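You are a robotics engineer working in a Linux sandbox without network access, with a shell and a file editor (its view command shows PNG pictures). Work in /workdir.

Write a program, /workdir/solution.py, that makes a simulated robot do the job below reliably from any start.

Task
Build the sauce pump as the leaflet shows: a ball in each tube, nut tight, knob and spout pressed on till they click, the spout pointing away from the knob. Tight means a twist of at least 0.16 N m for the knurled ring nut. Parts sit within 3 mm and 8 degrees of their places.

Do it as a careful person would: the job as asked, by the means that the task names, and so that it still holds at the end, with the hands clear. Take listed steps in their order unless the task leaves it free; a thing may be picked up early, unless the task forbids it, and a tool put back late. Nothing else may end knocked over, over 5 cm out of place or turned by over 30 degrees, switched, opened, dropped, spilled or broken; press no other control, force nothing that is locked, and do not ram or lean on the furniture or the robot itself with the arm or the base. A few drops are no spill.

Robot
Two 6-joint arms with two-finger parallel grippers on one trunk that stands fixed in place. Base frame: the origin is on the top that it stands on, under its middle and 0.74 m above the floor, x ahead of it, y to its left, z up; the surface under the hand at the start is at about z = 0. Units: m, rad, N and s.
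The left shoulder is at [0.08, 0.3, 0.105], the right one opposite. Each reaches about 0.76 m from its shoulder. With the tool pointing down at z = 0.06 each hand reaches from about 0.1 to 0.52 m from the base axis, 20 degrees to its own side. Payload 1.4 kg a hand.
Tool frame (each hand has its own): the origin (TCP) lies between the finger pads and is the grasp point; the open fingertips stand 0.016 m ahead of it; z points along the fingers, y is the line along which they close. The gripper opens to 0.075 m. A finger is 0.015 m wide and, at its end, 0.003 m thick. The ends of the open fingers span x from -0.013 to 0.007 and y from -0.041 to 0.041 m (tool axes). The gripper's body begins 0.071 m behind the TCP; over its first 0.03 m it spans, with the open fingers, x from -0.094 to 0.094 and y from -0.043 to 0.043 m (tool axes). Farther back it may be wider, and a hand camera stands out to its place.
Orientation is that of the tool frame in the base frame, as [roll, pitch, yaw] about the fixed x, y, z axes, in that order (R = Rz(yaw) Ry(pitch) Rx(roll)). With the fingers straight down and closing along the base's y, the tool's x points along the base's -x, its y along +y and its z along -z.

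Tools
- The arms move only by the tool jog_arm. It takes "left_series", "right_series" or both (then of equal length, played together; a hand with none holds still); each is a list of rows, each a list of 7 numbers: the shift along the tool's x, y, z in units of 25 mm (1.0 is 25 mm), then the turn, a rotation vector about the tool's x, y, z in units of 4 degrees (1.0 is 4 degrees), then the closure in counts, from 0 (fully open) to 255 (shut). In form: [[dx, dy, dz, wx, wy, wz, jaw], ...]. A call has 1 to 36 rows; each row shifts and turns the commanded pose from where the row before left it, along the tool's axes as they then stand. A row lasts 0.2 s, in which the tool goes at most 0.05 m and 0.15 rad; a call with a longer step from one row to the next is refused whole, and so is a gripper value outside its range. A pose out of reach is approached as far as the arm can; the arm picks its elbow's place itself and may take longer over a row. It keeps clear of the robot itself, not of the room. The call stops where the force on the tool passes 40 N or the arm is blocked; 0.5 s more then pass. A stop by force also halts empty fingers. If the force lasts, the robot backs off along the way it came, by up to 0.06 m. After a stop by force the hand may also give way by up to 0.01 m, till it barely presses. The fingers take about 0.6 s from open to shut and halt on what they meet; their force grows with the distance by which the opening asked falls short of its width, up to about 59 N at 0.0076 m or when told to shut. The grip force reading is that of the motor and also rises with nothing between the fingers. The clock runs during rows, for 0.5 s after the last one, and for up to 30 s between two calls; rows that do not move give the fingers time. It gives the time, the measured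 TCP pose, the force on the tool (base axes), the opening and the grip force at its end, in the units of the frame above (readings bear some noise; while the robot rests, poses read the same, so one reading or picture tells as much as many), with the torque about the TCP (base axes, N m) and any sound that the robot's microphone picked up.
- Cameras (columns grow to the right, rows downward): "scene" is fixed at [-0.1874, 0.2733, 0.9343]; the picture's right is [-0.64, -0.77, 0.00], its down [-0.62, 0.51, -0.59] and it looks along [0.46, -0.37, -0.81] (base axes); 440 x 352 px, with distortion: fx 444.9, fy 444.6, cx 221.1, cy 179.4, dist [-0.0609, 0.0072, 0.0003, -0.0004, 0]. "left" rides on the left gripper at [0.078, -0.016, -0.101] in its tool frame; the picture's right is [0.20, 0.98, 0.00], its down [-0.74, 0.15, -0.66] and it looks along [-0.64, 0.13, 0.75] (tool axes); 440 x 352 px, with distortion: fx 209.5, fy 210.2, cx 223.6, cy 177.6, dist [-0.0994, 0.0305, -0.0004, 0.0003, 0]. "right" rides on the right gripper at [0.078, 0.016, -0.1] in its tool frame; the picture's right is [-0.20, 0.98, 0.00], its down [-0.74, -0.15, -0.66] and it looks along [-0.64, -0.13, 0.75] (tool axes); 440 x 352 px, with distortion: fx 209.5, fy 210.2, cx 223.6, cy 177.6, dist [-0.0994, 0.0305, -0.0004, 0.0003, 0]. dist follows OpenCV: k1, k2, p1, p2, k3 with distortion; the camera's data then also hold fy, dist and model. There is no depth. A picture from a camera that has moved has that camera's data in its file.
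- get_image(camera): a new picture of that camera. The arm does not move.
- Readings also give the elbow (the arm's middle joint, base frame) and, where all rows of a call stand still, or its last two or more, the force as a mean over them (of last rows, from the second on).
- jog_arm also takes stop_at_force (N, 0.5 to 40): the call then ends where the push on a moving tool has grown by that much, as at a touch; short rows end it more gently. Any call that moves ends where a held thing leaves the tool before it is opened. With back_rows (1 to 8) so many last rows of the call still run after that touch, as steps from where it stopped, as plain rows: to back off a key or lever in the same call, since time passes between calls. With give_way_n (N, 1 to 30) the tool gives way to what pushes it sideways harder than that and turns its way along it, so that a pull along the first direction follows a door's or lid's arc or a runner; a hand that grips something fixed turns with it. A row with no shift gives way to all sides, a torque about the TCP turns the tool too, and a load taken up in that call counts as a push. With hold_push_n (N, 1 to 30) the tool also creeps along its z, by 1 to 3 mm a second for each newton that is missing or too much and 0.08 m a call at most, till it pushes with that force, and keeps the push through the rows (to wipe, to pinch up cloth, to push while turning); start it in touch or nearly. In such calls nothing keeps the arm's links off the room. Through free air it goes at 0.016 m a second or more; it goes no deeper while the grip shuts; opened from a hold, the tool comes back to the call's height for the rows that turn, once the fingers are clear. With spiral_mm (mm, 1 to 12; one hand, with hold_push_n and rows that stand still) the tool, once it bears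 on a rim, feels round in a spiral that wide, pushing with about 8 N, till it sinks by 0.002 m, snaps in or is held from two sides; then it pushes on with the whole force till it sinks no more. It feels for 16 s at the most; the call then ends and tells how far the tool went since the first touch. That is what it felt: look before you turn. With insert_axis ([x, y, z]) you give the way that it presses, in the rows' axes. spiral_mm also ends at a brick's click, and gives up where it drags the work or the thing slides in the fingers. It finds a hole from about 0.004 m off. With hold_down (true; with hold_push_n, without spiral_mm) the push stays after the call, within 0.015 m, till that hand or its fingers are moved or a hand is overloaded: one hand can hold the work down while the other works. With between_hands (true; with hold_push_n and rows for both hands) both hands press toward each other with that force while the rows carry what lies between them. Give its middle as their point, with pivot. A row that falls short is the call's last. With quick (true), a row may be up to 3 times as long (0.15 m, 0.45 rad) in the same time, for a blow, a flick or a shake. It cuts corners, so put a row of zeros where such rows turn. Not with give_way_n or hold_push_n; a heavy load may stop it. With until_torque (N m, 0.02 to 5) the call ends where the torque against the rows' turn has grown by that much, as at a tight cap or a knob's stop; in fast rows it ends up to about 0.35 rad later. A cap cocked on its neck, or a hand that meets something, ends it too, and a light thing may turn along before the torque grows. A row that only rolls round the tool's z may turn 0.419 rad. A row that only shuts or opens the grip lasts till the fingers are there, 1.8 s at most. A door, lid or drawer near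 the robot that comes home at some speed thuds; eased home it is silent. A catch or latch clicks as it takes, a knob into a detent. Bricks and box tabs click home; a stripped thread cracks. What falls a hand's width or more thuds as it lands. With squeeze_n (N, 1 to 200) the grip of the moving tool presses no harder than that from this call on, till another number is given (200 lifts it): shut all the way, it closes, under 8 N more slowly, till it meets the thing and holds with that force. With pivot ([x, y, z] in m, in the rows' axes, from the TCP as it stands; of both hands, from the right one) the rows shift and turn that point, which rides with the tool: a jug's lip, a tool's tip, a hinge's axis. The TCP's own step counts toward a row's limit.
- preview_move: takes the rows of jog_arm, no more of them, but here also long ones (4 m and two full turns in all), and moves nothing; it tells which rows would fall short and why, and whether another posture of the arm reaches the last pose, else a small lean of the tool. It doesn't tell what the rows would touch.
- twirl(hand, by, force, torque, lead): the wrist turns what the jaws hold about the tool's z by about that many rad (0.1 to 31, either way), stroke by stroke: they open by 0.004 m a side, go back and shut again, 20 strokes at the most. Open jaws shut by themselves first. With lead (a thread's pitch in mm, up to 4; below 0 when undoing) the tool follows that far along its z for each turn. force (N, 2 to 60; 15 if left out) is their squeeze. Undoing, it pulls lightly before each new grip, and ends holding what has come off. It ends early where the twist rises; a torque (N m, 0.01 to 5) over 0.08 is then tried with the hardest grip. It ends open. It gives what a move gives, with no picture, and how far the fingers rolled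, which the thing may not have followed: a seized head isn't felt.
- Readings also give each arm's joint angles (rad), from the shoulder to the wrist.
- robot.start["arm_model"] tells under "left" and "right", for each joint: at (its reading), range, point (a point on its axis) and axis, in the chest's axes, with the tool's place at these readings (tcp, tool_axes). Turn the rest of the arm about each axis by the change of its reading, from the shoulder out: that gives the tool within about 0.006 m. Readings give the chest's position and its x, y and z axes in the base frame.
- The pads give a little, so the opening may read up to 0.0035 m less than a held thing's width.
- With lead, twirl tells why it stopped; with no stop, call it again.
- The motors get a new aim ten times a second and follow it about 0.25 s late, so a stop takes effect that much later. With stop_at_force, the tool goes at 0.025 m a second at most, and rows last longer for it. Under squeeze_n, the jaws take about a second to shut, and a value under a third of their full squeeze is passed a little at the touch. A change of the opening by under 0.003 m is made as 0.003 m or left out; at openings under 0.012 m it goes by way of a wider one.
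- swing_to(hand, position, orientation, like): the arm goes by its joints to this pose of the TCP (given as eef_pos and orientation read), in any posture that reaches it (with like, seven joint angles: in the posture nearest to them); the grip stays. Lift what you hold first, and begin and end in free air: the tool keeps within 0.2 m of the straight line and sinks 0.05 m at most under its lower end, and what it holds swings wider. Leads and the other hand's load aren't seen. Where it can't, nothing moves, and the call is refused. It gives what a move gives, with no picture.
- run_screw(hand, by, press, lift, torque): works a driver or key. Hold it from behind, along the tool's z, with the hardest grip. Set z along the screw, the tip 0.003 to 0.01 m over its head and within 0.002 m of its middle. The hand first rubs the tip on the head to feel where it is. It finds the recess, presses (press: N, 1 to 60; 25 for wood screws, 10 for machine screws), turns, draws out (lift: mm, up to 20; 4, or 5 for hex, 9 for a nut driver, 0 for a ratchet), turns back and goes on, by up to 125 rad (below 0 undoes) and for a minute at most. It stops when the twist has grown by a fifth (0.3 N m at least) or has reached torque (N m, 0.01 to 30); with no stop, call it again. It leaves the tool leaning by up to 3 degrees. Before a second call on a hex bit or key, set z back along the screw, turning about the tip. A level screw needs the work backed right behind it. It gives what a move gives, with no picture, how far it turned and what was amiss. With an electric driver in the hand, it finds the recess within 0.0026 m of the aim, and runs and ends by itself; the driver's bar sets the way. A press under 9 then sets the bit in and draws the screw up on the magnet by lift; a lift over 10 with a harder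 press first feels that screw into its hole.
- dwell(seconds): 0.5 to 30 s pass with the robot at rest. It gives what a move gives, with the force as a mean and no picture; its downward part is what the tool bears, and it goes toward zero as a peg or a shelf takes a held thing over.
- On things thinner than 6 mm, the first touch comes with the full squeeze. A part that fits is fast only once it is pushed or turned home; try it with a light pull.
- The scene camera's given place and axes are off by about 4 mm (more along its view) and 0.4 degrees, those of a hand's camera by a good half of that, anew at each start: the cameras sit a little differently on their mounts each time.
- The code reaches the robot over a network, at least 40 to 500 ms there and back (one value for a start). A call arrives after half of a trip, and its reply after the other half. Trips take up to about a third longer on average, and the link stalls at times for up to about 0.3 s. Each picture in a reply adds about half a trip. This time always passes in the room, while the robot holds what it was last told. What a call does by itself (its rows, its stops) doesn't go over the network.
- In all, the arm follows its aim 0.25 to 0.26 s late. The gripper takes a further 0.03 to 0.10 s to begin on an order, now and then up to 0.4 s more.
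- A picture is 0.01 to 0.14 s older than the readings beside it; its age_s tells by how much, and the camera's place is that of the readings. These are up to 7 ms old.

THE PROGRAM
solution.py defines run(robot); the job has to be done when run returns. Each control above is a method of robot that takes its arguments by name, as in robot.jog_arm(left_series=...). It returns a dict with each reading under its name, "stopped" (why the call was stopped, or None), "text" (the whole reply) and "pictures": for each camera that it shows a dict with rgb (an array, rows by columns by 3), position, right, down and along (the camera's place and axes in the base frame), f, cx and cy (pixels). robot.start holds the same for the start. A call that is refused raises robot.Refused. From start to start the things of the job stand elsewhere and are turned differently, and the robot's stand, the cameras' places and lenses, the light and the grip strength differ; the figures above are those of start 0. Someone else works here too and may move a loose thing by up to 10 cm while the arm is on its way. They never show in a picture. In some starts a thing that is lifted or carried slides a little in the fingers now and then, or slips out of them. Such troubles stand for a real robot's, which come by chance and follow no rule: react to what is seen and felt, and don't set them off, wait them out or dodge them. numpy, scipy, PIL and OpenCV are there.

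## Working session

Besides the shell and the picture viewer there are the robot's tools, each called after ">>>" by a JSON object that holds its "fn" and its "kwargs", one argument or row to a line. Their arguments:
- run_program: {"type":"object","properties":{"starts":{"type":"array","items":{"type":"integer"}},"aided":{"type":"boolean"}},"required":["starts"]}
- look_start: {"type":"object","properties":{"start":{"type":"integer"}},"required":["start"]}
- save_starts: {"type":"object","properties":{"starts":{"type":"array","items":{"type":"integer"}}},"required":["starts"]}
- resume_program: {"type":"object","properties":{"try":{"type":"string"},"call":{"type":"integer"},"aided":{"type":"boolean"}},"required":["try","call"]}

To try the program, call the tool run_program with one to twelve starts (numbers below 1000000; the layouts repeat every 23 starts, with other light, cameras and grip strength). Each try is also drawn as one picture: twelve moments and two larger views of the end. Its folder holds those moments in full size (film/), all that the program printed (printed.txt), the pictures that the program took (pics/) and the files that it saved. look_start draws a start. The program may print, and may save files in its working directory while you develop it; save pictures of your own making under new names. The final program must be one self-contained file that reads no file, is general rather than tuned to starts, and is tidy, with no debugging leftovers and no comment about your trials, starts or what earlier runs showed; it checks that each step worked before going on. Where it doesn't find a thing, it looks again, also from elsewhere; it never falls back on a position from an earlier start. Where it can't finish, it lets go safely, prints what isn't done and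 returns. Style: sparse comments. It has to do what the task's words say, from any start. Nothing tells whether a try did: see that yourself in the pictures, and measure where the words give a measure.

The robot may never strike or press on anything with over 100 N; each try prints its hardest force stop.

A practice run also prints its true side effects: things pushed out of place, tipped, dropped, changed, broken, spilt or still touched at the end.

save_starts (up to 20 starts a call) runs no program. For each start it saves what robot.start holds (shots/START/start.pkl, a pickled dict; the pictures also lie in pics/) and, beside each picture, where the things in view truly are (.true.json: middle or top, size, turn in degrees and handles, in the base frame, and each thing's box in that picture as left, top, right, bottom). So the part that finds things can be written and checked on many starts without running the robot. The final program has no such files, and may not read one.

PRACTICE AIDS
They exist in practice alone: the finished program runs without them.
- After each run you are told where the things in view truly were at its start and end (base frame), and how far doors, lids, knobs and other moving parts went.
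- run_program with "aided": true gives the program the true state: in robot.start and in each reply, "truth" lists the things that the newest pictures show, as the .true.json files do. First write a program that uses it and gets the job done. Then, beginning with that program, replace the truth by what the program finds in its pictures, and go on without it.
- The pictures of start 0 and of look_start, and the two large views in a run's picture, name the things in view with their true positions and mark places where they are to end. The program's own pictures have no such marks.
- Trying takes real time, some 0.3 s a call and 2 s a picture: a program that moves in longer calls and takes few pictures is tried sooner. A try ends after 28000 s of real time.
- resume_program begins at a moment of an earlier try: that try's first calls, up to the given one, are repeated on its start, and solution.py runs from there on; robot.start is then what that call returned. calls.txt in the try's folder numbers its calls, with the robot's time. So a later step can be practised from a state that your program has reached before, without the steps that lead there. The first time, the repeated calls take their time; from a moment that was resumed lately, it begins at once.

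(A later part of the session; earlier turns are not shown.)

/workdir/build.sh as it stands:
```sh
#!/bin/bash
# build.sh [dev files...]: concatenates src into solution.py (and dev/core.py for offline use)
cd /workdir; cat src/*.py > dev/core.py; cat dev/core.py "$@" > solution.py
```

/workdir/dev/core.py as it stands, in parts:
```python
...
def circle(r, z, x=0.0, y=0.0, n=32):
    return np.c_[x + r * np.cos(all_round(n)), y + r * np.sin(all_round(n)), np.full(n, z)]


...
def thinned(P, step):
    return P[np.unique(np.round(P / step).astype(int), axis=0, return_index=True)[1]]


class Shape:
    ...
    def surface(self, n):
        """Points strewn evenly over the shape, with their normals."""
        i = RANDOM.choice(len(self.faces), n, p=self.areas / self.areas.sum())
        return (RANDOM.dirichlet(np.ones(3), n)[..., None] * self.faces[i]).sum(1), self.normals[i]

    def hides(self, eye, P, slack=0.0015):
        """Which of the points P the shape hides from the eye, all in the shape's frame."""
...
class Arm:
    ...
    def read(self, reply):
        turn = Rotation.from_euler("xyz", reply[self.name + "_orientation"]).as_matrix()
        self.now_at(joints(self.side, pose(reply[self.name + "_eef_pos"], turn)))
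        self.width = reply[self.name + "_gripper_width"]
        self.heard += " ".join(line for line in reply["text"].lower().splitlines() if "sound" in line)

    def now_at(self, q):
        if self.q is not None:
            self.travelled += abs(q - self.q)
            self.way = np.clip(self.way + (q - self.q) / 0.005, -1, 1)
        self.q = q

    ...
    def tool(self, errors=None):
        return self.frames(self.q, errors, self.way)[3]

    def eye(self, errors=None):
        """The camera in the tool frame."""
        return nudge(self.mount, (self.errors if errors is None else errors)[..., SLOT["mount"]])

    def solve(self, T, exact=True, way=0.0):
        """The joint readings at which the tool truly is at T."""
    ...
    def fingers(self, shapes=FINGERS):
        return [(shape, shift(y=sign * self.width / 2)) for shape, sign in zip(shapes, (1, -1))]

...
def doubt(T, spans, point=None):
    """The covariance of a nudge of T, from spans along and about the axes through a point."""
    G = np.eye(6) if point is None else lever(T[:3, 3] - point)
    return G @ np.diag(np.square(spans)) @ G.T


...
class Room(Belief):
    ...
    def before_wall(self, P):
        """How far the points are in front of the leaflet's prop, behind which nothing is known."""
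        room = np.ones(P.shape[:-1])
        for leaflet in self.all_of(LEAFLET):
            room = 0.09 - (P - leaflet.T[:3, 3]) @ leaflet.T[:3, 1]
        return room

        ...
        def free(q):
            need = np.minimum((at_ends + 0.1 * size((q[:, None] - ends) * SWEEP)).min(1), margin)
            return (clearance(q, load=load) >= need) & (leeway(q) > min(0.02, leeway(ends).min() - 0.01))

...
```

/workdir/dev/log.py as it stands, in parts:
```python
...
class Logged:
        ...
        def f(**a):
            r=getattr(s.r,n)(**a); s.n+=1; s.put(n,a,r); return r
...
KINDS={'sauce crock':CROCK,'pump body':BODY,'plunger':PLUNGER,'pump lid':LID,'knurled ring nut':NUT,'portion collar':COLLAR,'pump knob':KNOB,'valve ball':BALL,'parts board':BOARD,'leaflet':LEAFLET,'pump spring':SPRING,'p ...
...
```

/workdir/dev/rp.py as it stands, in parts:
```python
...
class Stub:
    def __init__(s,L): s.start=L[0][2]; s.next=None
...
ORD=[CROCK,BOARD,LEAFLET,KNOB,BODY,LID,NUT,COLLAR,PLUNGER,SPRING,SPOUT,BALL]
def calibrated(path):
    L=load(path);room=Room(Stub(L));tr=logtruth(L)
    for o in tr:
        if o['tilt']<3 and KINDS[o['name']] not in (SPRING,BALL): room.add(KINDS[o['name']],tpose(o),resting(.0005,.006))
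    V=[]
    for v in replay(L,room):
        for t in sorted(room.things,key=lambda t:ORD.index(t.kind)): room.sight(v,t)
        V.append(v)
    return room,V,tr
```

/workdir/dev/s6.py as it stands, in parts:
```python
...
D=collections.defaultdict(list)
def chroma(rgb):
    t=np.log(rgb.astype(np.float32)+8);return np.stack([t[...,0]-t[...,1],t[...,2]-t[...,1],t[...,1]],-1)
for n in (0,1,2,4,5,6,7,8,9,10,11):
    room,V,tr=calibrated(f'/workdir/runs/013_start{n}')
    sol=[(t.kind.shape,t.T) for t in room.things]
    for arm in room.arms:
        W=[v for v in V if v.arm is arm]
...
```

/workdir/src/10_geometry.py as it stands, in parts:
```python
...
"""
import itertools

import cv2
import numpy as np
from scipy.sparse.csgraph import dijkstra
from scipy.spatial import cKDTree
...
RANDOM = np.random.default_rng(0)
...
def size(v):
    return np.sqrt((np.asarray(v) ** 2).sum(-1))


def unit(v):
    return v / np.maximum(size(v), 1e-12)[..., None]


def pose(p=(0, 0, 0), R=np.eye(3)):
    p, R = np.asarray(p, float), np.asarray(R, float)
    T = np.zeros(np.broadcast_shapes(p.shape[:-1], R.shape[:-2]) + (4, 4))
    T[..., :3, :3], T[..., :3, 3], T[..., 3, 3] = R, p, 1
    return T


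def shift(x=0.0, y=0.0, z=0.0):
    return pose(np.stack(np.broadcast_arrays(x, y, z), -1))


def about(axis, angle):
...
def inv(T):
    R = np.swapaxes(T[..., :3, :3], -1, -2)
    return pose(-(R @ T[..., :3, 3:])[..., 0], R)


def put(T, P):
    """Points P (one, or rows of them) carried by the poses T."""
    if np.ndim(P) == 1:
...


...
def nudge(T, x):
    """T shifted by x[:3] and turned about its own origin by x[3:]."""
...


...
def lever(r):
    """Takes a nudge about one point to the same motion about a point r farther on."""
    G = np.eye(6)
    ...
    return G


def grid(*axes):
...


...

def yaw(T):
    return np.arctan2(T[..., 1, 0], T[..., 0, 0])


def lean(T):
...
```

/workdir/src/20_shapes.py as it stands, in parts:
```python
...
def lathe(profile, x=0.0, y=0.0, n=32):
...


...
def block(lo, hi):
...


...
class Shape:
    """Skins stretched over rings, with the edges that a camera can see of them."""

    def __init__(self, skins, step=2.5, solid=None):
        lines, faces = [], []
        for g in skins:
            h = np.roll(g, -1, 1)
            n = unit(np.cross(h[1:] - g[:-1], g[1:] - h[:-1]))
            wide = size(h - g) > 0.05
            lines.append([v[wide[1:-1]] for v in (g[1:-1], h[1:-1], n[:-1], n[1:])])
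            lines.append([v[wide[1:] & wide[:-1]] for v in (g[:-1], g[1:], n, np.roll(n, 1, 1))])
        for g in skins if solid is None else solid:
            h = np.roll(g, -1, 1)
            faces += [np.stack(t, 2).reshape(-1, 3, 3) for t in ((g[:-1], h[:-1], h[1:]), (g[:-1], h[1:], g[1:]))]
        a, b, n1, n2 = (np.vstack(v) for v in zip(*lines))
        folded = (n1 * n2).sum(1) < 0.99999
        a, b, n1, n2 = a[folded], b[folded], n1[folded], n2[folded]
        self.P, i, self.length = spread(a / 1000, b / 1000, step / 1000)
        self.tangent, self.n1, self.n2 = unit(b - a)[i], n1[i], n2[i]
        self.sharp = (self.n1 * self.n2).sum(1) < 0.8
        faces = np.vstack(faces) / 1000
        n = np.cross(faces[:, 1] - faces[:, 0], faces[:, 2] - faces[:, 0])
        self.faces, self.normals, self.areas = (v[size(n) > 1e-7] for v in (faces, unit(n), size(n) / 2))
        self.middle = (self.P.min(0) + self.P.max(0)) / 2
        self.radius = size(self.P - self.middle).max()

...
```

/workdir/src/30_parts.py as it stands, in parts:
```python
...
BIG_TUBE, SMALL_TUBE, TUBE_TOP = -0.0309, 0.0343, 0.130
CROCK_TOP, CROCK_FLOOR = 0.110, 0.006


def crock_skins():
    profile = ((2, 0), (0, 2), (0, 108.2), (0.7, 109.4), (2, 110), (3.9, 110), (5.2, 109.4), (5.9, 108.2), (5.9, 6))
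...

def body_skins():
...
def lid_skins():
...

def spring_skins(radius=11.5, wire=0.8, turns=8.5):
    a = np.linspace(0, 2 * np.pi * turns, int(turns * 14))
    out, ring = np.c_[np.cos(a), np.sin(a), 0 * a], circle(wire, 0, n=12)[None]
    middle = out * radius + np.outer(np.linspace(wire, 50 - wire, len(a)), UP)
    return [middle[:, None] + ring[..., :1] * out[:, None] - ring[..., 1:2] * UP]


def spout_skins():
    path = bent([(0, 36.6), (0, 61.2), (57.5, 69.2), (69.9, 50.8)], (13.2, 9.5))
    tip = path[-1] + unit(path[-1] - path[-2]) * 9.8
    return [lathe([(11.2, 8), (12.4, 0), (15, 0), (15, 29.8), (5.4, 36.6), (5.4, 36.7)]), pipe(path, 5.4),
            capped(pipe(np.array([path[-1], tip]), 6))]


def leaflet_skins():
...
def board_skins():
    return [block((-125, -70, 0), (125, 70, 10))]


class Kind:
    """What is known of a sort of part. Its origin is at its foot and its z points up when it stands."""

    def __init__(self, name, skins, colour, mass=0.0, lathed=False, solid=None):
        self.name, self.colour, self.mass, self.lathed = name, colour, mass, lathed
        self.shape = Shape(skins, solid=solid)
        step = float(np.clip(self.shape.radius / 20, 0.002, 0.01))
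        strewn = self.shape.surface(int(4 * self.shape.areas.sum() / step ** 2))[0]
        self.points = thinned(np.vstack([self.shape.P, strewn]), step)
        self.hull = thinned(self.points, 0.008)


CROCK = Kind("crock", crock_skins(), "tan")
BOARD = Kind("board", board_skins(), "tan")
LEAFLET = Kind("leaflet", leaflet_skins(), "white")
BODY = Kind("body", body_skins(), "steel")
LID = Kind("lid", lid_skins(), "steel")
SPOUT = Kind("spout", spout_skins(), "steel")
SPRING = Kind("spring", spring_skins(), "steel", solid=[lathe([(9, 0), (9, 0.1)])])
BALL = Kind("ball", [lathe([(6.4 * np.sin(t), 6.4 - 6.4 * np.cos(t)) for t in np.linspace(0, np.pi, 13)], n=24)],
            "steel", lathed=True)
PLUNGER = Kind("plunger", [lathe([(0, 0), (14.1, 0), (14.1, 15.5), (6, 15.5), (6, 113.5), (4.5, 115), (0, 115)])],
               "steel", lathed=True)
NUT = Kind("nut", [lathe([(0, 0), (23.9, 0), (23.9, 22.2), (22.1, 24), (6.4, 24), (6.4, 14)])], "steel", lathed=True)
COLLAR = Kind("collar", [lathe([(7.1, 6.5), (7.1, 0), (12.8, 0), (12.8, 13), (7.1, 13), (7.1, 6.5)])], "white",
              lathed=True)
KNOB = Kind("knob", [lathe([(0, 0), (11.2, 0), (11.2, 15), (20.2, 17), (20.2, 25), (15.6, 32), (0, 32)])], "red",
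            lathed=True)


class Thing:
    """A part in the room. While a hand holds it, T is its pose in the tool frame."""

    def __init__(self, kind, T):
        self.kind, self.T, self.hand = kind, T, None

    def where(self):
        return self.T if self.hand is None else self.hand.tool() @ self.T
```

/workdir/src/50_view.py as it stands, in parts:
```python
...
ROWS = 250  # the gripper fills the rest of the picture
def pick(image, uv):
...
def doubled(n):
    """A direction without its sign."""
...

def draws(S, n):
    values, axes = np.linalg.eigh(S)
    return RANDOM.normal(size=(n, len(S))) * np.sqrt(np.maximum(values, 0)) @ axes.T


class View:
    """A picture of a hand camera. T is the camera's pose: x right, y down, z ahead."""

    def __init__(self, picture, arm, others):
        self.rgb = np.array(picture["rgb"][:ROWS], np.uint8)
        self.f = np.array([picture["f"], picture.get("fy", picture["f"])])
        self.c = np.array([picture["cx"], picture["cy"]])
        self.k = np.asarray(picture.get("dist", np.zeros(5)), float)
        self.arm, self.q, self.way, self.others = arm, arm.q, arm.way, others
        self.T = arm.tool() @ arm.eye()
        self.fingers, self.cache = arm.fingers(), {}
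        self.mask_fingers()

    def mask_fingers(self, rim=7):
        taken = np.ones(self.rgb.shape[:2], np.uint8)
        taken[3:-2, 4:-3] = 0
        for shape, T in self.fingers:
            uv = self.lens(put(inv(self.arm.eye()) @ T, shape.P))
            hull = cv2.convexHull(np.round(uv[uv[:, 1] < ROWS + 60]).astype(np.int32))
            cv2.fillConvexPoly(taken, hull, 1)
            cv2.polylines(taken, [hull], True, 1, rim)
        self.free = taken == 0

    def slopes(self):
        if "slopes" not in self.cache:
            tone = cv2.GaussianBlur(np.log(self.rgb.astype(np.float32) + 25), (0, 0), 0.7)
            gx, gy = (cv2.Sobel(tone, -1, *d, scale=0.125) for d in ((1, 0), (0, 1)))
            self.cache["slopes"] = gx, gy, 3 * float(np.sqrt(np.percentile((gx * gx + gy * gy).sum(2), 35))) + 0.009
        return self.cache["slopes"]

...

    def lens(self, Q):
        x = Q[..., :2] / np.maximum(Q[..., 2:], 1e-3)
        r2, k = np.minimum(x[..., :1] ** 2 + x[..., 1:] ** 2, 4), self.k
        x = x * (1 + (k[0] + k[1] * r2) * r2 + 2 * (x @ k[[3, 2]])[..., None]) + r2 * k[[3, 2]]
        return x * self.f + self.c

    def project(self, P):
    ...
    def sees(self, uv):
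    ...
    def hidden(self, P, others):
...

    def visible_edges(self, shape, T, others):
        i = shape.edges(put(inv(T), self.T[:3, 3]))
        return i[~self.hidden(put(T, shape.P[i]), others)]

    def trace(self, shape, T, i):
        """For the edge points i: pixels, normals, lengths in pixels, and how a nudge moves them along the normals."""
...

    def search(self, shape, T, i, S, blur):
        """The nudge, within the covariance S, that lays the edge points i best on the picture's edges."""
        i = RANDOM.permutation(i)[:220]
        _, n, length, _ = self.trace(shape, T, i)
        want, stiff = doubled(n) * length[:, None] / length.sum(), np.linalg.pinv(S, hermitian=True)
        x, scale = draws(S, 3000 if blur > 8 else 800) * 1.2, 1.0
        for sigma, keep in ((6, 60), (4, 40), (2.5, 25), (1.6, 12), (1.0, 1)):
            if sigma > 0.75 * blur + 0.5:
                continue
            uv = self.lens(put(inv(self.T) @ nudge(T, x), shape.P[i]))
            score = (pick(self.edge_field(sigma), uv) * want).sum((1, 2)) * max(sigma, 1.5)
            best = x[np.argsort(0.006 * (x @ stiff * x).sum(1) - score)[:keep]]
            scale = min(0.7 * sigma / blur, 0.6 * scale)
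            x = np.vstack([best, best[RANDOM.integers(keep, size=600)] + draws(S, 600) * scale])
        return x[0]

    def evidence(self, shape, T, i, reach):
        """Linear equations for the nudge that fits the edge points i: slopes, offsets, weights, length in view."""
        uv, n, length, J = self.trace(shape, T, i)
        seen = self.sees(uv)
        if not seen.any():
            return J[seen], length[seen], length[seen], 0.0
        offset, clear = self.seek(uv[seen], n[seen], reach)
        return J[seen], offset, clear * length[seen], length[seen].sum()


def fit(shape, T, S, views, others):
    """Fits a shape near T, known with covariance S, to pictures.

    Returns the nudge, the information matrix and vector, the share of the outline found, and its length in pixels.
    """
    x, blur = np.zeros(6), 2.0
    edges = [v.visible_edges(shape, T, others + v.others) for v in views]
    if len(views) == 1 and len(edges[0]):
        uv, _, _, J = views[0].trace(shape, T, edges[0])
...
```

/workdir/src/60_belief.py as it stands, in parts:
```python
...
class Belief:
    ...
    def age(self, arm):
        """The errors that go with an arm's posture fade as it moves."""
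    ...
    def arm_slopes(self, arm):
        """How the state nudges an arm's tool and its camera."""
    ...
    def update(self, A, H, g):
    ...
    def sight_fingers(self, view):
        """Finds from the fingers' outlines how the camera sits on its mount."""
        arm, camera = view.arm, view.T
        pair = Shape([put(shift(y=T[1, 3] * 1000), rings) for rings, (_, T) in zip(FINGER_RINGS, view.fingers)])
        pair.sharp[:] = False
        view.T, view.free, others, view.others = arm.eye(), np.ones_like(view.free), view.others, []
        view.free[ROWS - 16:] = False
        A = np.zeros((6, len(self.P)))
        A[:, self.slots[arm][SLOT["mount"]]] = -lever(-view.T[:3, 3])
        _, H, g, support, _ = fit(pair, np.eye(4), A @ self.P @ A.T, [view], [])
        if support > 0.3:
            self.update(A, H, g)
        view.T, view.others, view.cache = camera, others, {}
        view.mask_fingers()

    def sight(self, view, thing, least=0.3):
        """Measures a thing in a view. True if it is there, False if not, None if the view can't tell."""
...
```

```bash
cd /workdir && python - <<'E'
s=open('src/50_view.py').read()
a=s.index('def draws(S, n):'); b=s.index('class View:')
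s=s[:a]+'''def chroma(rgb):
    tone = np.log(rgb.astype(np.float32) + 8)
    return tone - tone[..., 1:2] * np.float32([1, 0, 1])


'''+s[b:]
s=s.replace("self.fingers, self.cache = arm.fingers(), {}","self.fingers = arm.fingers()")
a=s.index('    def slopes(self):'); b=s.index('    def lens(self, Q):')
s=s[:a]+'''    def cover(self, mask, P, rim):
        """Marks the hull of the points P, given in the camera's frame."""
        uv = self.lens(P[P[:, 2] > 0.01])
        uv = uv[(abs(uv - self.c) < 1.4 * self.c).all(1)]
        if len(uv):
            hull = cv2.convexHull(np.round(uv).astype(np.int32))
            cv2.fillConvexPoly(mask, hull, 1)
            cv2.polylines(mask, [hull], True, 1, rim)

    @functools.lru_cache(8)
    def slopes(self):
        tone = cv2.GaussianBlur(np.log(self.rgb.astype(np.float32) + 25), (0, 0), 0.7)
        gx, gy = (cv2.Sobel(tone, -1, *d, scale=0.125) for d in ((1, 0), (0, 1)))
        return gx, gy, 3 * float(np.sqrt(np.percentile((gx * gx + gy * gy)[::3, ::3].sum(2), 35))) + 0.009

    def edge_field(self):
        """Direction and clearness of the edge at each pixel."""
        gx, gy, grain = self.slopes()
        xx, yy, xy = (np.einsum("ijk,ijk->ij", a, b) for a, b in ((gx, gx), (gy, gy), (gx, gy)))
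        return np.dstack([xx - yy, 2 * xy]) * (self.free / (xx + yy + grain ** 2))[..., None]

'''+s[b:]
s=s.replace('''            uv = self.lens(put(inv(self.arm.eye()) @ T, shape.P))
            hull = cv2.convexHull(np.round(uv[uv[:, 1] < ROWS + 60]).astype(np.int32))
            cv2.fillConvexPoly(taken, hull, 1)
            cv2.polylines(taken, [hull], True, 1, rim)
''','''            self.cover(taken, put(inv(self.arm.eye()) @ T, shape.P), rim)
''')
a=s.index('    def search(self'); b=s.index('    def evidence(')
s=s[:a]+s[b:]
s=s.replace('''    def visible_edges(self, shape, T, others):
        i = shape.edges(put(inv(T), self.T[:3, 3]))
        return i[~self.hidden(put(T, shape.P[i]), others)]
''','''    def visible_edges(self, shape, T, others):
        i = shape.edges(put(inv(T), self.T[:3, 3]))
        return i[~self.hidden(put(T, shape.P[i]), others + self.others)]
''')
a=s.index('def fit(shape')
s=s[:a]+'''def search(items, edges, S):
    """The nudges, within their covariance S, that lay the items' edge points best on the pictures' edges."""
    picked, metric, total = [], np.zeros_like(S), 1e-9
    for k, ((view, shape, T, _), i) in enumerate(zip(items, edges)):
        uv, n, length, J = view.trace(shape, T, i)
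        seen = length * view.sees(uv)
        metric[6 * k:6 * k + 6, 6 * k:6 * k + 6] = J.T @ (J * seen[:, None])
        total += seen.sum()
        picked.append((shape.P[i], doubled(n), length * (abs(uv - view.c) < view.c + 30).all(1)))
    values, axes = np.linalg.eigh(S)
    root = axes * np.sqrt(np.maximum(values, 0))
    values, axes = np.linalg.eigh(root.T @ metric @ root / total)
    pixels, root = np.sqrt(values[values > 0.3]), root @ axes[:, values > 0.3]
    blur = size(pixels)
    if blur < 1.6:
        return np.zeros((len(items), 6)), blur
    share = 260 / sum(length.sum() for _, _, length in picked)
    chosen = [RANDOM.random(len(length)) < length * share for _, _, length in picked]
    fields = {view: view.edge_field() for view, _, _, _ in items}
    z = RANDOM.normal(0, 1.25, (3000 if blur > 8 else 800, len(pixels)))
    for sigma, keep in ((6, 60), (4, 40), (2.5, 25), (1.6, 12), (1.0, 1)):
        if sigma > 0.75 * blur + 0.5:
            continue
        blurred = {view: cv2.GaussianBlur(field, (0, 0), sigma) for view, field in fields.items()}
        x, score = (z @ root.T).reshape(len(z), -1, 6), np.zeros(len(z))
        for k, ((view, _, T, _), (P, want, length), i) in enumerate(zip(items, picked, chosen)):
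            if i.any():
                uv = view.lens(put(inv(view.T) @ nudge(T, x[:, k]), P[i]))
                weight = np.maximum(length[i], 1 / share)[:, None] / total
                score += (pick(blurred[view], uv) * want[i] * weight).sum((1, 2)) * max(sigma, 1.5)
        best = z[np.argsort(0.006 * (z * z).sum(1) - score)[:keep]]
        step = np.minimum(0.5 * sigma / pixels, 0.4)
        z = np.vstack([best, best[RANDOM.integers(keep, size=500)] + RANDOM.normal(0, step, (500, len(step)))])
    return (root @ z[0]).reshape(-1, 6), blur


def fit(items, S):
    """Fits items (view, shape, pose, what may hide it) whose nudges have the joint covariance S.

    Returns for each its nudge, information matrix and vector, the share of its outline found, that outline's length
    in pixels, and lastly how many pixels the search had to span.
    """
    n = len(items)
    edges = [view.visible_edges(shape, T, others) for view, shape, T, others in items]
    x, blur = search(items, edges, S)
    H, g, traced = np.zeros((n, 6, 6)), np.zeros((n, 6)), np.zeros((n, 6))
    levers = [lever(-T[:3, :3] @ shape.middle) for _, shape, T, _ in items]
    flaws = np.array([G @ np.diag(np.repeat([0.0003, 0.003], 3) ** 2) @ G.T for G in levers])
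    for reach in (3, 2.5, 2, 1.5, 1.5) if blur > 0.8 else (2, 1.5, 1.5):
        rows = []
        for k, (view, shape, T, others) in enumerate(items):
            if size((x[k] - traced[k]) * np.repeat([1, 0.04], 3)) > 0.003:
                edges[k], traced[k] = view.visible_edges(shape, nudge(T, x[k]), others), x[k]
            J, offset, weight, length = view.evidence(shape, nudge(T, x[k]), edges[k], reach)
            rows.append((J, offset + J @ x[k], weight, length))
        for _ in range(4):
            for k, (J, offset, weight, _) in enumerate(rows):
                w = 0.6 * weight / (1 + ((J @ x[k] - offset) * 2.5 / reach) ** 2) ** 2
                H[k], g[k] = J.T @ (J * w[:, None]), J.T @ (w * offset)
            damp = np.linalg.inv(np.eye(6) + H @ flaws)
            H, g = damp @ H, (damp @ g[..., None])[..., 0]
            x = (S @ np.linalg.solve(np.eye(6 * n) + block_diag(*H) @ S, g.ravel())).reshape(n, 6)
    found = np.array([(weight * np.exp(-(J @ y - offset) ** 2)).sum() for y, (J, offset, weight, _) in zip(x, rows)])
    length = np.array([row[3] for row in rows])
    return x, H, g, found / np.maximum(length, 1), length, blur


'''
open('src/50_view.py','w').write(s)

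s=open('src/10_geometry.py').read()
s=s.replace("import itertools\n","import functools\n").replace("from scipy.sparse","from scipy.linalg import block_diag\nfrom scipy.sparse")
open('src/10_geometry.py','w').write(s)

s=open('src/60_belief.py').read()
a=s.index("        _, H, g, support, _ = fit(pair")
s=s[:a]+'''        _, H, g, support, _, _ = fit([(view, pair, np.eye(4), [])], A @ self.P @ A.T)
        if support[0] > 0.3:
            self.update(A, H[0], g[0])
        view.T, view.others = camera, others
        view.mask_fingers()

    def observe(self, view, things):
        """Measures things in the arm's present view. Tells of each that should show well whether it is there."""
        arm, solids = view.arm, {t: (t.kind.shape, t.where()) for t in self.things}
        view.T = arm.tool() @ arm.eye()
        things = [t for t in things if view.sees(view.project(put(t.where(), t.kind.hull))).mean() > 0.1
                  and size(t.where()[:3, 3] - view.T[:3, 3]) < 0.25 + 12 * t.kind.shape.radius]
        if not things:
            return {}
        camera = self.arm_slopes(arm)[1]
        A = np.array([self.slopes(t) - lever(t.where()[:3, 3] - view.T[:3, 3]) @ camera for t in things])
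        items = [(view, *solids[t], [solids[other] for other in solids if other is not t]) for t in things]
        _, H, g, support, length, blur = fit(items, np.vstack(A) @ self.P @ np.vstack(A).T)
        good = (support > [t.kind.least for t in things]) & (length > 20)
        if blur > 5 and (support * length)[good].sum() < 0.35 * length.sum() + 7 * blur:
            good[:] = False
        if good.any():
            self.update(np.vstack(A[good]), block_diag(*H[good]), g[good].ravel())
            view.T = arm.tool() @ arm.eye()
        full = [800 * t.kind.shape.radius / size(t.where()[:3, 3] - view.T[:3, 3]) for t in things]
        return {t: ok for t, ok, some, enough in zip(things, good, length, full) if ok or some > enough}

    def review(self, views):
        """Measures all things in earlier views."""
        for view in views:
            arm = view.arm
            now = arm.q, arm.way
            arm.now_at(view.q)
            arm.way = view.way
            self.age(arm)
            self.observe(view, self.things)
            arm.now_at(now[0])
            arm.way = now[1]


'''
open('src/60_belief.py','w').write(s)

s=open('src/30_parts.py').read()
a=s.index('def spring_skins'); b=s.index('def spout_skins')
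s=s[:a]+s[b:]
s=s.replace('''    return [block((-125, -70, 0), (125, 70, 10))]
''','''    pegs = [lathe([(r, 10), (r, z), (0, z)], x, y, 16) for x, y, r, z in PEGS]
    return [block((-125, -70, 0), (125, 70, 10))] + pegs
''')
s=s.replace("CROCK_TOP, CROCK_FLOOR = 0.110, 0.006\n","""CROCK_TOP, CROCK_FLOOR = 0.110, 0.006
PEGS = np.array([(-90, 35, 9.3, 27), (-25, 35, 10.5, 27), (-95, -40, 6, 16), (-45, -40, 6, 16), (15, -40, 5, 17),
                 (80, -40, 5, 17)])
""")
s=s.replace('''SPRING = Kind("spring", spring_skins(), "steel", solid=[lathe([(9, 0), (9, 0.1)])])''','''SPRING = Kind("spring", [lathe([(12.4, 0), (12.4, 50), (10.2, 50), (10.2, 0), (12.4, 0)])], "steel", lathed=True)''')
s=s.replace("def __init__(self, name, skins, colour, mass=0.0, lathed=False, solid=None):\n        self.name, self.colour, self.mass, self.lathed = name, colour, mass, lathed\n        self.shape = Shape(skins, solid=solid)","def __init__(self, name, skins, colour, mass=0.0, lathed=False, least=0.3):\n        self.name, self.colour, self.mass, self.lathed, self.least = name, colour, mass, lathed, least\n        self.shape = Shape(skins)")
open('src/30_parts.py','w').write(s)
s=open('src/20_shapes.py').read()
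s=s.replace("def __init__(self, skins, step=2.5, solid=None):","def __init__(self, skins, step=2.5):").replace("""        for g in skins if solid is None else solid:
            h = np.roll(g, -1, 1)
""","")
open('src/20_shapes.py','w').write(s)
E
./build.sh && cd dev && python - <<'E'
s=open('rp.py').read()
s=s.replace("        for t in sorted(room.things,key=lambda t:ORD.index(t.kind)): room.sight(v,t)\n","        if not any(w.arm is v.arm for w in V): room.sight_fingers(v)\n        v.res=room.observe(v,room.things)\n")
open('rp.py','w').write(s)
E
cat > e2.py <<'E'
from rp import *
import sys,time,collections
rec=[];f0=C.fit
def f1(items,S):
    r=f0(items,S);rec.append((items,r));return r
C.fit=f1
sup=collections.defaultdict(list);K={k.shape:k for k in ORD}
for n in range(12):
    rec.clear();t0=time.time();room,V,tr=calibrated(f'/workdir/runs/013_start{n}')
    o=[]
    for items,(x,H,g,s,l,b) in rec:
        if items[0][1] in K: o.append(f'{(s@l)/l.sum():.2f}/{b:.0f}')
        for it,ss,ll in zip(items,s,l):
            if it[1] in K and ll>25: sup[K[it[1]].name].append((ss,size(it[2][:3,3]-it[0].T[:3,3])))
    print(n,round(time.time()-t0,1),' '.join(o))
for k,v in sup.items():
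    v=np.array(v);print(k,len(v),'sup',np.percentile(v[:,0],[5,25,50,75]).round(2),'near',np.percentile(v[v[:,1]<.35,0],[5,25,50]).round(2) if (v[:,1]<.35).any() else '')
E
python e2.py
```

```text
0 1.5 0.85/12 0.71/4 0.68/3 0.65/14 0.55/3 0.51/3 0.69/2 0.66/3 0.70/2 0.58/2 0.61/2 0.60/2 0.62/3 0.66/2 0.65/2 0.61/2 0.67/2 0.67/2 0.78/2 0.60/2 0.69/1 0.78/2
1 1.4 0.81/12 0.71/4 0.66/3 0.83/15 0.62/3 0.54/3 0.62/3 0.69/3 0.72/2 0.58/2 0.77/2 0.74/2 0.83/4 0.72/3 0.70/2 0.71/2 0.74/2 0.74/2 0.69/2 0.64/2
2 0.9 0.46/12 0.58/3 0.69/3 0.69/11 0.50/3 0.64/2 0.75/2 0.76/2 0.53/2 0.61/2
3 1.5 0.76/13 0.71/3 0.68/2 0.70/14 0.60/4 0.50/3 0.70/2 0.69/3 0.64/3 0.61/2 0.68/2 0.69/2 0.58/3 0.69/1 0.70/3 0.61/2 0.61/2 0.54/2 0.53/2 0.55/2 0.63/1 0.84/3 0.69/2
4 1.5 0.75/14 0.68/4 0.67/3 0.68/14 0.46/4 0.41/3 0.63/3 0.62/3 0.58/2 0.62/2 0.73/2 0.67/2 0.55/3 0.62/2 0.56/3 0.52/3 0.72/1 0.58/2 0.72/2 0.63/2 0.79/2 0.76/1
5 1.4 0.65/12 0.64/3 0.66/3 0.58/16 0.52/3 0.50/3 0.62/2 0.68/2 0.69/2 0.69/2 0.79/2 0.67/2 0.51/3 0.55/2 0.64/2 0.69/1 0.75/1 0.70/2 0.68/2 0.73/2 0.51/2 0.65/2
6 1.5 0.70/13 0.68/4 0.62/3 0.77/14 0.61/4 0.60/3 0.67/3 0.66/2 0.70/2 0.65/2 0.66/2 0.66/2 0.75/3 0.78/3 0.69/2 0.67/2 0.64/2 0.74/2 0.68/2 0.73/2 0.75/2
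7 1.4 0.80/14 0.74/4 0.73/3 0.90/14 0.70/3 0.58/4 0.68/2 0.70/2 0.65/2 0.66/2 0.75/2 0.64/2 0.73/4 0.65/3 0.61/2 0.57/2 0.69/2 0.94/2 0.63/2 0.66/2 0.65/2
8 1.6 0.79/13 0.64/3 0.67/3 0.71/14 0.56/3 0.45/3 0.68/3 0.65/3 0.57/2 0.53/2 0.64/2 0.69/2 0.57/3 0.74/1 0.70/3 0.67/3 0.58/2 0.60/2 0.64/2 0.68/1 0.70/2 0.68/2
9 1.4 0.78/13 0.67/4 0.63/4 0.78/14 0.71/3 0.64/3 0.61/2 0.62/3 0.70/2 0.56/2 0.51/2 0.52/2 0.71/4 0.80/3 0.78/2 0.65/2 0.72/2 0.73/2 0.71/2 0.75/2
10 1.4 0.81/13 0.63/3 0.70/3 0.67/14 0.60/3 0.58/3 0.68/3 0.67/2 0.62/2 0.57/2 0.77/2 0.63/2 0.49/3 0.62/1 0.73/3 0.70/3 0.61/2 0.72/2 0.64/2 0.76/2 0.70/2 0.75/2
11 1.5 0.88/13 0.74/3 0.62/3 0.66/14 0.58/3 0.50/3 0.63/3 0.63/2 0.57/3 0.60/2 0.63/2 0.61/2 0.54/2 0.66/3 0.58/4 0.56/2 0.63/1 0.73/2 0.59/2 0.68/2
lid 102 sup [0.3  0.42 0.56 0.65] near [0.63 0.66 0.7 ]
leaflet 145 sup [0.76 0.85 0.89 0.93] near 
crock 145 sup [0.38 0.51 0.6  0.68] near [0.45 0.66 0.77]
plunger 109 sup [0.31 0.48 0.6  0.65] near [0.59 0.62 0.63]
board 192 sup [0.49 0.58 0.64 0.7 ] near [0.65 0.7  0.72]
body 106 sup [0.38 0.5  0.59 0.67] near [0.46 0.6  0.69]
collar 91 sup [0.54 0.62 0.69 0.75] near [0.56 0.64 0.7 ]
knob 83 sup [0.45 0.53 0.58 0.63] near [0.49 0.51 0.61]
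nut 83 sup [0.35 0.52 0.6  0.66] near [0.52 0.57 0.61]
```

```bash
cd /workdir && python - <<'E'
s=open('src/30_parts.py').read()
a=s.index('class Kind:'); b=s.index('class Thing:')
s=s[:a]+'''class Kind:
    """What is known of a sort of part. Its origin is at its foot and its z points up when it stands.

    rests: the ways it may lie, as (axis, degrees about it, spread in rad).
    """

    def __init__(self, name, skins, colour, rests=(), mass=0.0, lathed=False, least=0.3):
        self.name, self.colour, self.mass, self.lathed, self.least = name, colour, mass, lathed, least
        self.shape = Shape(skins)
        self.rests = np.array([about(axis, np.radians(angle)) for axis, angle, _ in rests])
        self.wobble = np.array([rest[2] for rest in rests])
        step = float(np.clip(self.shape.radius / 20, 0.002, 0.01))
        strewn = self.shape.surface(int(4 * self.shape.areas.sum() / step ** 2))[0]
        self.points = thinned(np.vstack([self.shape.P, strewn]), step)
        self.hull = thinned(self.points, max(0.008, self.shape.radius / 8))
        self.corners = self.points[np.unique((self.points @ DIRECTIONS.T).argmax(0))]

    @functools.cache
    def aspect(self, direction):
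        """Samples of the edges, of points a little along them, and of the surface, as seen from a direction."""
        shape = self.shape
        eye = shape.middle + DIRECTIONS[direction] * (0.3 + shape.radius)
        i, P = RANDOM.permutation(shape.edges(eye)), shape.surface(300)[0]
        i = np.resize(i, 48)
        return np.float32([shape.P[i], shape.P[i] + shape.tangent[i] * 0.001, np.resize(P[~shape.hides(eye, P)], (48, 3))])


STANDING, LYING, LEANING, HEAD_DOWN = (0, 0, 0), (0, 90, 0.1), (0, 40, 0.15), (0, 180, 0)
CROCK = Kind("crock", crock_skins(), "tan", [STANDING])
BOARD = Kind("board", board_skins(), "tan", [STANDING])
LEAFLET = Kind("leaflet", leaflet_skins(), "white", [STANDING])
BODY = Kind("body", body_skins(), "steel", [STANDING, LYING, (0, -90, 0.1)])
LID = Kind("lid", lid_skins(), "steel", [STANDING])
SPOUT = Kind("spout", spout_skins(), "steel", [(0, 100, 0.15), (0, -100, 0.15), (1, 42, 0.1)])
SPRING = Kind("spring", [lathe([(12.4, 0), (12.4, 50), (10.2, 50), (10.2, 0), (12.4, 0)])], "steel", [STANDING, LYING],
              lathed=True)
BALL = Kind("ball", [lathe([(6.4 * np.sin(t), 6.4 - 6.4 * np.cos(t)) for t in np.linspace(0, np.pi, 13)], n=24)],
            "steel", [STANDING], lathed=True)
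PLUNGER = Kind("plunger", [lathe([(0, 0), (14.1, 0), (14.1, 15.5), (6, 15.5), (6, 113.5), (4.5, 115), (0, 115)])],
               "steel", [STANDING, LYING], lathed=True)
NUT = Kind("nut", [lathe([(0, 0), (23.9, 0), (23.9, 22.2), (22.1, 24), (6.4, 24), (6.4, 14)])], "steel",
           [STANDING], lathed=True)
COLLAR = Kind("collar", [lathe([(7.1, 6.5), (7.1, 0), (12.8, 0), (12.8, 13), (7.1, 13), (7.1, 6.5)])], "white",
              [STANDING, LEANING, LYING], lathed=True)
KNOB = Kind("knob", [lathe([(0, 0), (11.2, 0), (11.2, 15), (20.2, 17), (20.2, 25), (15.6, 32), (0, 32)])], "red",
            [STANDING, (0, 60, 0.2), HEAD_DOWN], lathed=True)


'''+s[b:]
open('src/30_parts.py','w').write(s)
s=open('src/10_geometry.py').read()
s=s.replace('''def yaw(T):''','''def globe(n):
    z, a = np.linspace(1, -1, 2 * n + 1)[1::2], np.arange(n) * np.pi * (3 - np.sqrt(5))
    return np.c_[np.sqrt(1 - z * z) * np.cos(a), np.sqrt(1 - z * z) * np.sin(a), z]


def yaw(T):''')
s=s.rstrip()+'\n\n\nDIRECTIONS = globe(110)\n\n\n'
open('src/10_geometry.py','w').write(s)
s=open('src/50_view.py').read()
s=s.replace('''    def lens(self, Q):
        x = Q[..., :2] / np.maximum(Q[..., 2:], 1e-3)
        r2, k = np.minimum(x[..., :1] ** 2 + x[..., 1:] ** 2, 4), self.k
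        x = x * (1 + (k[0] + k[1] * r2) * r2 + 2 * (x @ k[[3, 2]])[..., None]) + r2 * k[[3, 2]]
        return x * self.f + self.c
''','''    def lens(self, Q):
        (k1, k2, p1, p2, _), (fx, fy), (cx, cy) = self.k.tolist(), self.f.tolist(), self.c.tolist()
        depth = np.maximum(Q[..., 2], 1e-3)
        x, y = Q[..., 0] / depth, Q[..., 1] / depth
        r2 = np.minimum(x * x + y * y, 4)
        bulge = 1 + (k1 + k2 * r2) * r2 + 2 * (p2 * x + p1 * y)
        return np.stack([(x * bulge + p2 * r2) * fx + cx, (y * bulge + p1 * r2) * fy + cy], -1)

    def rays(self, uv):
        matrix = np.array([[self.f[0], 0, self.c[0]], [0, self.f[1], self.c[1]], [0, 0, 1]])
        x = cv2.undistortPoints(np.array(uv, float)[:, None], matrix, self.k)[:, 0]
        return np.c_[x, np.ones(len(x))] @ self.T[:3, :3].T
''')
open('src/50_view.py','w').write(s)
E
cat > src/80_find.py <<'E'
# ---------------------------------------------------------------- finding things

def tint(view, table, colour):
    """How well each pixel has the colour, judged against the table's."""
    smooth = cv2.GaussianBlur(view.rgb, (0, 0), 0.8)
    red, light, blue = np.moveaxis(chroma(smooth) - table, -1, 0)

    def near(r, b):
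        return np.exp(-((red - r) ** 2 + (blue - b) ** 2) / 0.009)

    if colour == "red":
        return np.clip((red - 0.5) / 0.3, 0, 1)
    if colour == "tan":
        return near(0.22, -0.09)
    if colour == "white":
        return near(0.11, 0.15) * np.clip((light + 0.2) / 0.3, 0, 1)
    odd = size(chroma(smooth) - chroma(cv2.medianBlur(view.rgb, 31)))
    return np.maximum(np.clip(odd / 0.25, 0, 1), 1 - near(0, 0)) * (1 - near(0.23, -0.09))


class Clues:
    """The edges and colours of a view that no known thing explains."""

    def __init__(self, view, kind, things, table):
        self.view, self.kind = view, kind
        taken, back = np.uint8(~view.free), inv(view.T)
        for shape, T in view.others + [(t.kind.shape, t.where()) for t in things if t.kind is not BOARD]:
            view.cover(taken, put(back @ T, shape.P), 3)
        rims = np.zeros_like(taken)
        for T in (t.T for t in things if t.kind is BOARD):
            uv = view.project(put(T, BOARD.shape.P[view.visible_edges(BOARD.shape, T, [])]))
            for spot in np.round(uv[view.sees(uv)]).astype(int).tolist():
                cv2.circle(rims, spot, 2, 1, -1)
        self.open = np.float32(taken == 0)
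        self.tint = np.float32(tint(view, table, kind.colour) * self.open)
        self.field = np.float32(view.edge_field() * (self.open * (rims == 0))[..., None])

    def seeds(self):
        return (size(self.field) ** 2 * cv2.dilate(self.tint, np.ones((3, 3))) ** 2).ravel().astype(float)

    def worth(self, T):
        """How much the view can tell of the kind at the poses T."""
        middle = put(inv(self.view.T) @ T, self.kind.shape.middle)
        inside = (abs(self.view.lens(middle) - [220, 125]) < [220, 125] + 200 * self.kind.shape.radius / size(middle)[:, None])
        return inside.all(1) * np.minimum((0.27 + 2 * self.kind.shape.radius) / size(middle), 1) ** 2

    def rate(self, T, blur, points=48):
        """Over the samples of each pose: the share that shows, and the sums of edge and of colour found."""
        kind, M = self.kind, inv(self.view.T) @ T
        directions, index = np.unique(((inv(M)[:, :3, 3] - kind.shape.middle) @ DIRECTIONS.T).argmax(1), return_inverse=True)
        samples = np.array([kind.aspect(d)[:, :points] for d in directions])[index]
        edge, ahead, face = np.moveaxis(self.view.lens(put(np.float32(M)[:, None], samples)), 1, 0)
        along = size(ahead - edge)
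        along /= along.sum(1, keepdims=True) + 1e-9
        field = cv2.GaussianBlur(self.field, (0, 0), blur) * max(blur, 1.3)
        found = np.clip(-(pick(field, edge) * doubled(unit(ahead - edge))).sum(2), -0.5, 1)
        shown = pick(self.open, edge)[..., 0] * along
        colour = pick(cv2.GaussianBlur(self.tint - 0.5 * self.open, (0, 0), blur / 2), face).mean((1, 2))
        return shown.sum(1), (found * along).sum(1), colour


def merit(clues, T, blur, points=48):
    total = np.zeros(len(T))
    for clue in clues:
        worth = clue.worth(T)
        i = np.flatnonzero(worth > 0.15)
        if len(i):
            shown, edge, colour = clue.rate(T[i], blur, points)
            total[i] += worth[i] * (edge - 0.25 * shown + (0.3 if clue.kind.colour == "steel" else 0.8) * colour)
    return total


def distinct(T, score, keep, apart, each):
    """The best poses, with at most so many of them in any one cell."""
    order = np.argsort(-score)[:40 * keep]
    cell = np.round(T[order, :2, 3] / apart) @ [1, 1000]
    rank = np.tril(cell[:, None] == cell).sum(1)
    return order[rank <= each][:keep]


class Scout(Room):
    """Looks for the things."""

    def __init__(self, robot):
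        super().__init__(robot)
        self.greens = {arm: [] for arm in self.arms}

    def on_table(self, P):
        far = np.min([size(P[..., :2] - [0.06, 0.3 * arm.side]) for arm in self.arms], 0)
        return (far > 0.08) & (far < 0.85) & (size(P[..., :2]) > 0.075) & (P[..., 0] > 0) & (self.before_wall(P) > 0.08)

    def note_table(self, view):
        uv = view.project(grid(np.arange(0.15, 0.5, 0.02), np.arange(-0.5, 0.5, 0.02), [0]))
        self.greens[view.arm] += list(chroma(pick(view.rgb, uv[view.sees(uv)]))) if view.sees(uv).any() else []

    def hunt(self, kind, views, skip=None, near=None, count=8000):
        """The likeliest poses of a kind in the views, best first, each with its merit."""
        known = [t for t in self.things if t is not skip]
        clues = [Clues(view, kind, known, np.median(self.greens[view.arm], 0)) for view in views]
        boards = [t.T for t in known if t.kind is BOARD]
        odds = np.array([0.5] + [0.5 / (len(kind.rests) - 1)] * (len(kind.rests) - 1) if len(kind.rests) > 1 else [1])

        def grounded(T, lift):
            near_board = sum((abs(put(inv(B), put(T, kind.shape.middle))[:, :2]) < [0.135, 0.08]).all(1) for B in boards)
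            lift = np.clip(lift, 0, 0.016 * near_board * (kind.shape.radius < 0.07))
            T[:, 2, 3] += lift - put(T, kind.corners)[..., 2].min(1) * (kind is not LEAFLET) - T[:, 2, 3] * (kind is LEAFLET)
            return T, lift

        def allowed(T):
            middle = put(T, kind.shape.middle)
            return self.on_table(middle) & (near is None or size(middle[:, :2] - near[0][:2]) < near[1])

        found, seeds = [], [clue.seeds() for clue in clues]
        for view, weights in zip(views, seeds):
            n = int(3 * count * weights.sum() / (sum(map(np.sum, seeds)) + 1e-9))
            if n:
                pixel = RANDOM.choice(len(weights), n, p=weights / weights.sum())
                rays = view.rays(np.c_[pixel % view.free.shape[1], pixel // view.free.shape[1]])
                rest = RANDOM.choice(len(odds), n, p=odds)
                T = about(2, RANDOM.uniform(0, 2 * np.pi, n)) @ kind.rests[rest]
                T = nudge(T, RANDOM.normal(size=(n, 6)) * kind.wobble[rest, None] * [0, 0, 0, 1, 1, 0])
                T[:, 2, 3] = -put(T, kind.corners)[..., 2].min(1)
                P = put(T, RANDOM.choice(kind.shape.P, (n, 1)))[:, 0]
                far = (P[:, 2] - view.T[2, 3]) / rays[:, 2]
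                T[:, :2, 3] = (view.T[:3, 3] + rays * far[:, None] - P)[:, :2]
                good = (far > 0) & (far < 0.45 + 4 * kind.shape.radius) & allowed(T)
                found.append((T[good], rest[good]))
        if sum(len(rest) for _, rest in found) < 20:
            return []
        T, rest = (np.concatenate(part) for part in zip(*found))
        i = RANDOM.permutation(len(T))[:count]
        (T, lift), rest = grounded(T[i], RANDOM.choice([0, 0.01], len(i))), rest[i]
        coarsest = float(np.clip(kind.shape.radius * 70, 1.3, 7))
        for stage, keep in enumerate((150, 80, 50, 30, 20, 5)):
            blur = coarsest * (1.2 / coarsest) ** (stage / 5)
            score = merit(clues, T, blur, 24 if stage == 0 else 48) - 10 * ~allowed(T)
            best = distinct(T, score, keep, 0.03, max(keep // 6, 1))
            if keep == 5:
                return [(score[i], T[i], kind.wobble[rest[i]]) for i in best]
            i = np.r_[best, RANDOM.choice(best, 1000)]
            step = RANDOM.normal(size=(len(i), 6)) * blur * 0.0016 * RANDOM.uniform(0.3, 1, (len(i), 1))
            step[:len(best)] = 0
            step[:, 3:] /= kind.shape.radius * 0.7
            step[:, 3:5] *= kind.wobble[rest[i], None] > 0
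            centre = shift(*kind.shape.middle)
            (T, lift), rest = grounded(nudge(T[i] @ centre, step) @ inv(centre), lift[i] + step[:, 2]), rest[i]

    def confirm(self, kind, T, wobble, views, skip=None, spread=0.0):
        """Fits a pose that the hunt gave. Returns the share of the outline found, its length, and the fitted pose."""
        others = [(t.kind.shape, t.where()) for t in self.things if t is not skip]
        hull = put(T, kind.hull)
        views = sorted(views, key=lambda v: -v.sees(v.project(hull)).mean() / size(hull.mean(0) - v.T[:3, 3]) ** 2)[:5]
        turn = 0.003 / kind.shape.radius
        own = doubt(T, [0.003, 0.003, 0.003] + [turn * (wobble > 0) + 0.001] * 2 + [turn], hull.mean(0))
        camera = [doubt(T, np.repeat([0.0007 + spread / 4, 0.002 + spread], 3), v.T[:3, 3]) for v in views]
        S = np.kron(np.ones((len(views),) * 2), own) + block_diag(*camera)
        x, _, _, support, length, _ = fit([(v, kind.shape, T, others) for v in views], S)
        return support @ length / (length.sum() + 1e-9), length.sum(), nudge(T, length @ x / (length.sum() + 1e-9))


E
./build.sh && cd dev && cat > h1.py <<'E'
from rp import *
import sys,time
def terr(kind,T,tr):
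    c=put(T,kind.shape.middle)
    return min([size(c[:2]-o['centre'][:2]) for o in tr if KINDS[o['name']] is kind]+[9])*1000
for n in map(int,sys.argv[1:]):
    room,V,tr=calibrated(f'/workdir/runs/013_start{n}')
    sc=Scout(room.robot);sc.things=[t for t in room.things if t.kind in (CROCK,BOARD,LEAFLET)];sc.arms=room.arms;sc.greens={a:[] for a in room.arms}
    for v in V: sc.note_table(v)
    print('start',n)
    for kind in (KNOB,LID,BODY,SPOUT,PLUNGER,NUT,COLLAR,COLLAR,SPRING,BALL,BALL):
        t0=time.time();c=sc.hunt(kind,V);t1=time.time()-t0
        r=[(m,*sc.confirm(kind,T,w,V)) for m,T,w in c[:3]]
        print(f'  {kind.name:8s}{t1:.1f}s',' | '.join(f'm{m:5.2f} s{s:.2f} l{l:4.0f} e{terr(kind,T,tr):4.0f} t{np.degrees(lean(T)):3.0f}' for m,s,l,T in r))
        if r: sc.things.append(Thing(kind,r[0][3]))
E
python h1.py 0 3
```

```text
start 0
  knob    1.3s m 2.87 s0.63 l 628 e   0 t  0 | m 2.85 s0.63 l 628 e   0 t  0
  lid     1.5s m 2.15 s0.26 l3110 e1074 t  0 | m 2.14 s0.26 l3104 e1075 t  0 | m 2.12 s0.26 l3090 e1075 t  0
  body    1.7s m 3.09 s0.64 l3247 e   0 t  0 | m 0.97 s0.17 l1266 e 883 t 87 | m 0.96 s0.17 l1276 e 882 t 86
  spout   1.6s m 2.25 s0.42 l1647 e   2 t 94 | m 2.08 s0.42 l1646 e   2 t 94
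  plunger 1.5s m 2.61 s0.71 l1063 e   1 t  0 | m 1.44 s0.26 l 717 e 892 t 96 | m 1.35 s0.23 l 693 e 881 t106
  nut     1.4s m 2.78 s0.65 l1211 e   1 t  0
  collar  1.1s m 2.56 s0.74 l 610 e   1 t  0 | m 2.29 s0.74 l 610 e   1 t  0
  collar  1.1s m 2.02 s0.76 l 548 e   0 t  0 | m 1.04 s0.15 l 405 e 592 t 33 | m 1.03 s0.17 l 429 e 591 t 32
  spring  1.4s m 2.09 s0.43 l 593 e   1 t 91 | m 2.05 s0.43 l 640 e   1 t 91 | m 1.89 s0.35 l 538 e   0 t 89
  ball    1.3s m 1.39 s0.53 l 144 e   1 t  0 | m 0.50 s0.23 l  82 e 598 t  0
  ball    1.2s m 0.84 s0.45 l 162 e   1 t  0 | m 0.50 s0.23 l  83 e 598 t  0
start 3
  knob    1.2s m 3.38 s0.58 l 680 e   0 t  0 | m 3.20 s0.59 l 685 e   0 t  0
  lid     1.4s m 2.68 s0.55 l3319 e   1 t  0 | m 1.73 s0.28 l3169 e1044 t  0 | m 1.73 s0.28 l3284 e1041 t  0
  body    1.5s m 2.72 s0.65 l2996 e   0 t  0 | m 0.95 s0.65 l2998 e   0 t  0
  spout   1.4s m 1.25 s0.51 l1010 e   1 t 43 | m 1.02 s0.51 l1016 e   1 t 43 | m 0.69 s0.15 l 599 e 334 t 99
  plunger 1.5s m 3.95 s0.67 l1125 e   0 t  0 | m 1.13 s0.28 l 867 e 827 t 92 | m 1.09 s0.29 l 841 e 829 t 91
  nut     1.3s m 2.02 s0.63 l 797 e   0 t  0 | m 1.97 s0.63 l 796 e   0 t  0
  collar  1.3s m 2.11 s0.72 l 586 e   1 t  0 | m 2.11 s0.72 l 558 e   1 t 11 | m 1.94 s0.68 l 539 e   0 t  0
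  collar  1.2s m 1.91 s0.67 l 539 e   0 t  0 | m 1.64 s0.68 l 542 e   0 t  0
  spring  1.3s m 1.56 s0.38 l 638 e   2 t  0 | m 0.97 s0.37 l 297 e 510 t 99
  ball    1.3s m 1.66 s0.45 l 143 e   0 t  0 | m 0.80 s0.51 l 120 e   1 t  0
  ball    1.3s m 0.81 s0.51 l 120 e   1 t  0 | m 0.61 s0.50 l 120 e   1 t  0
```

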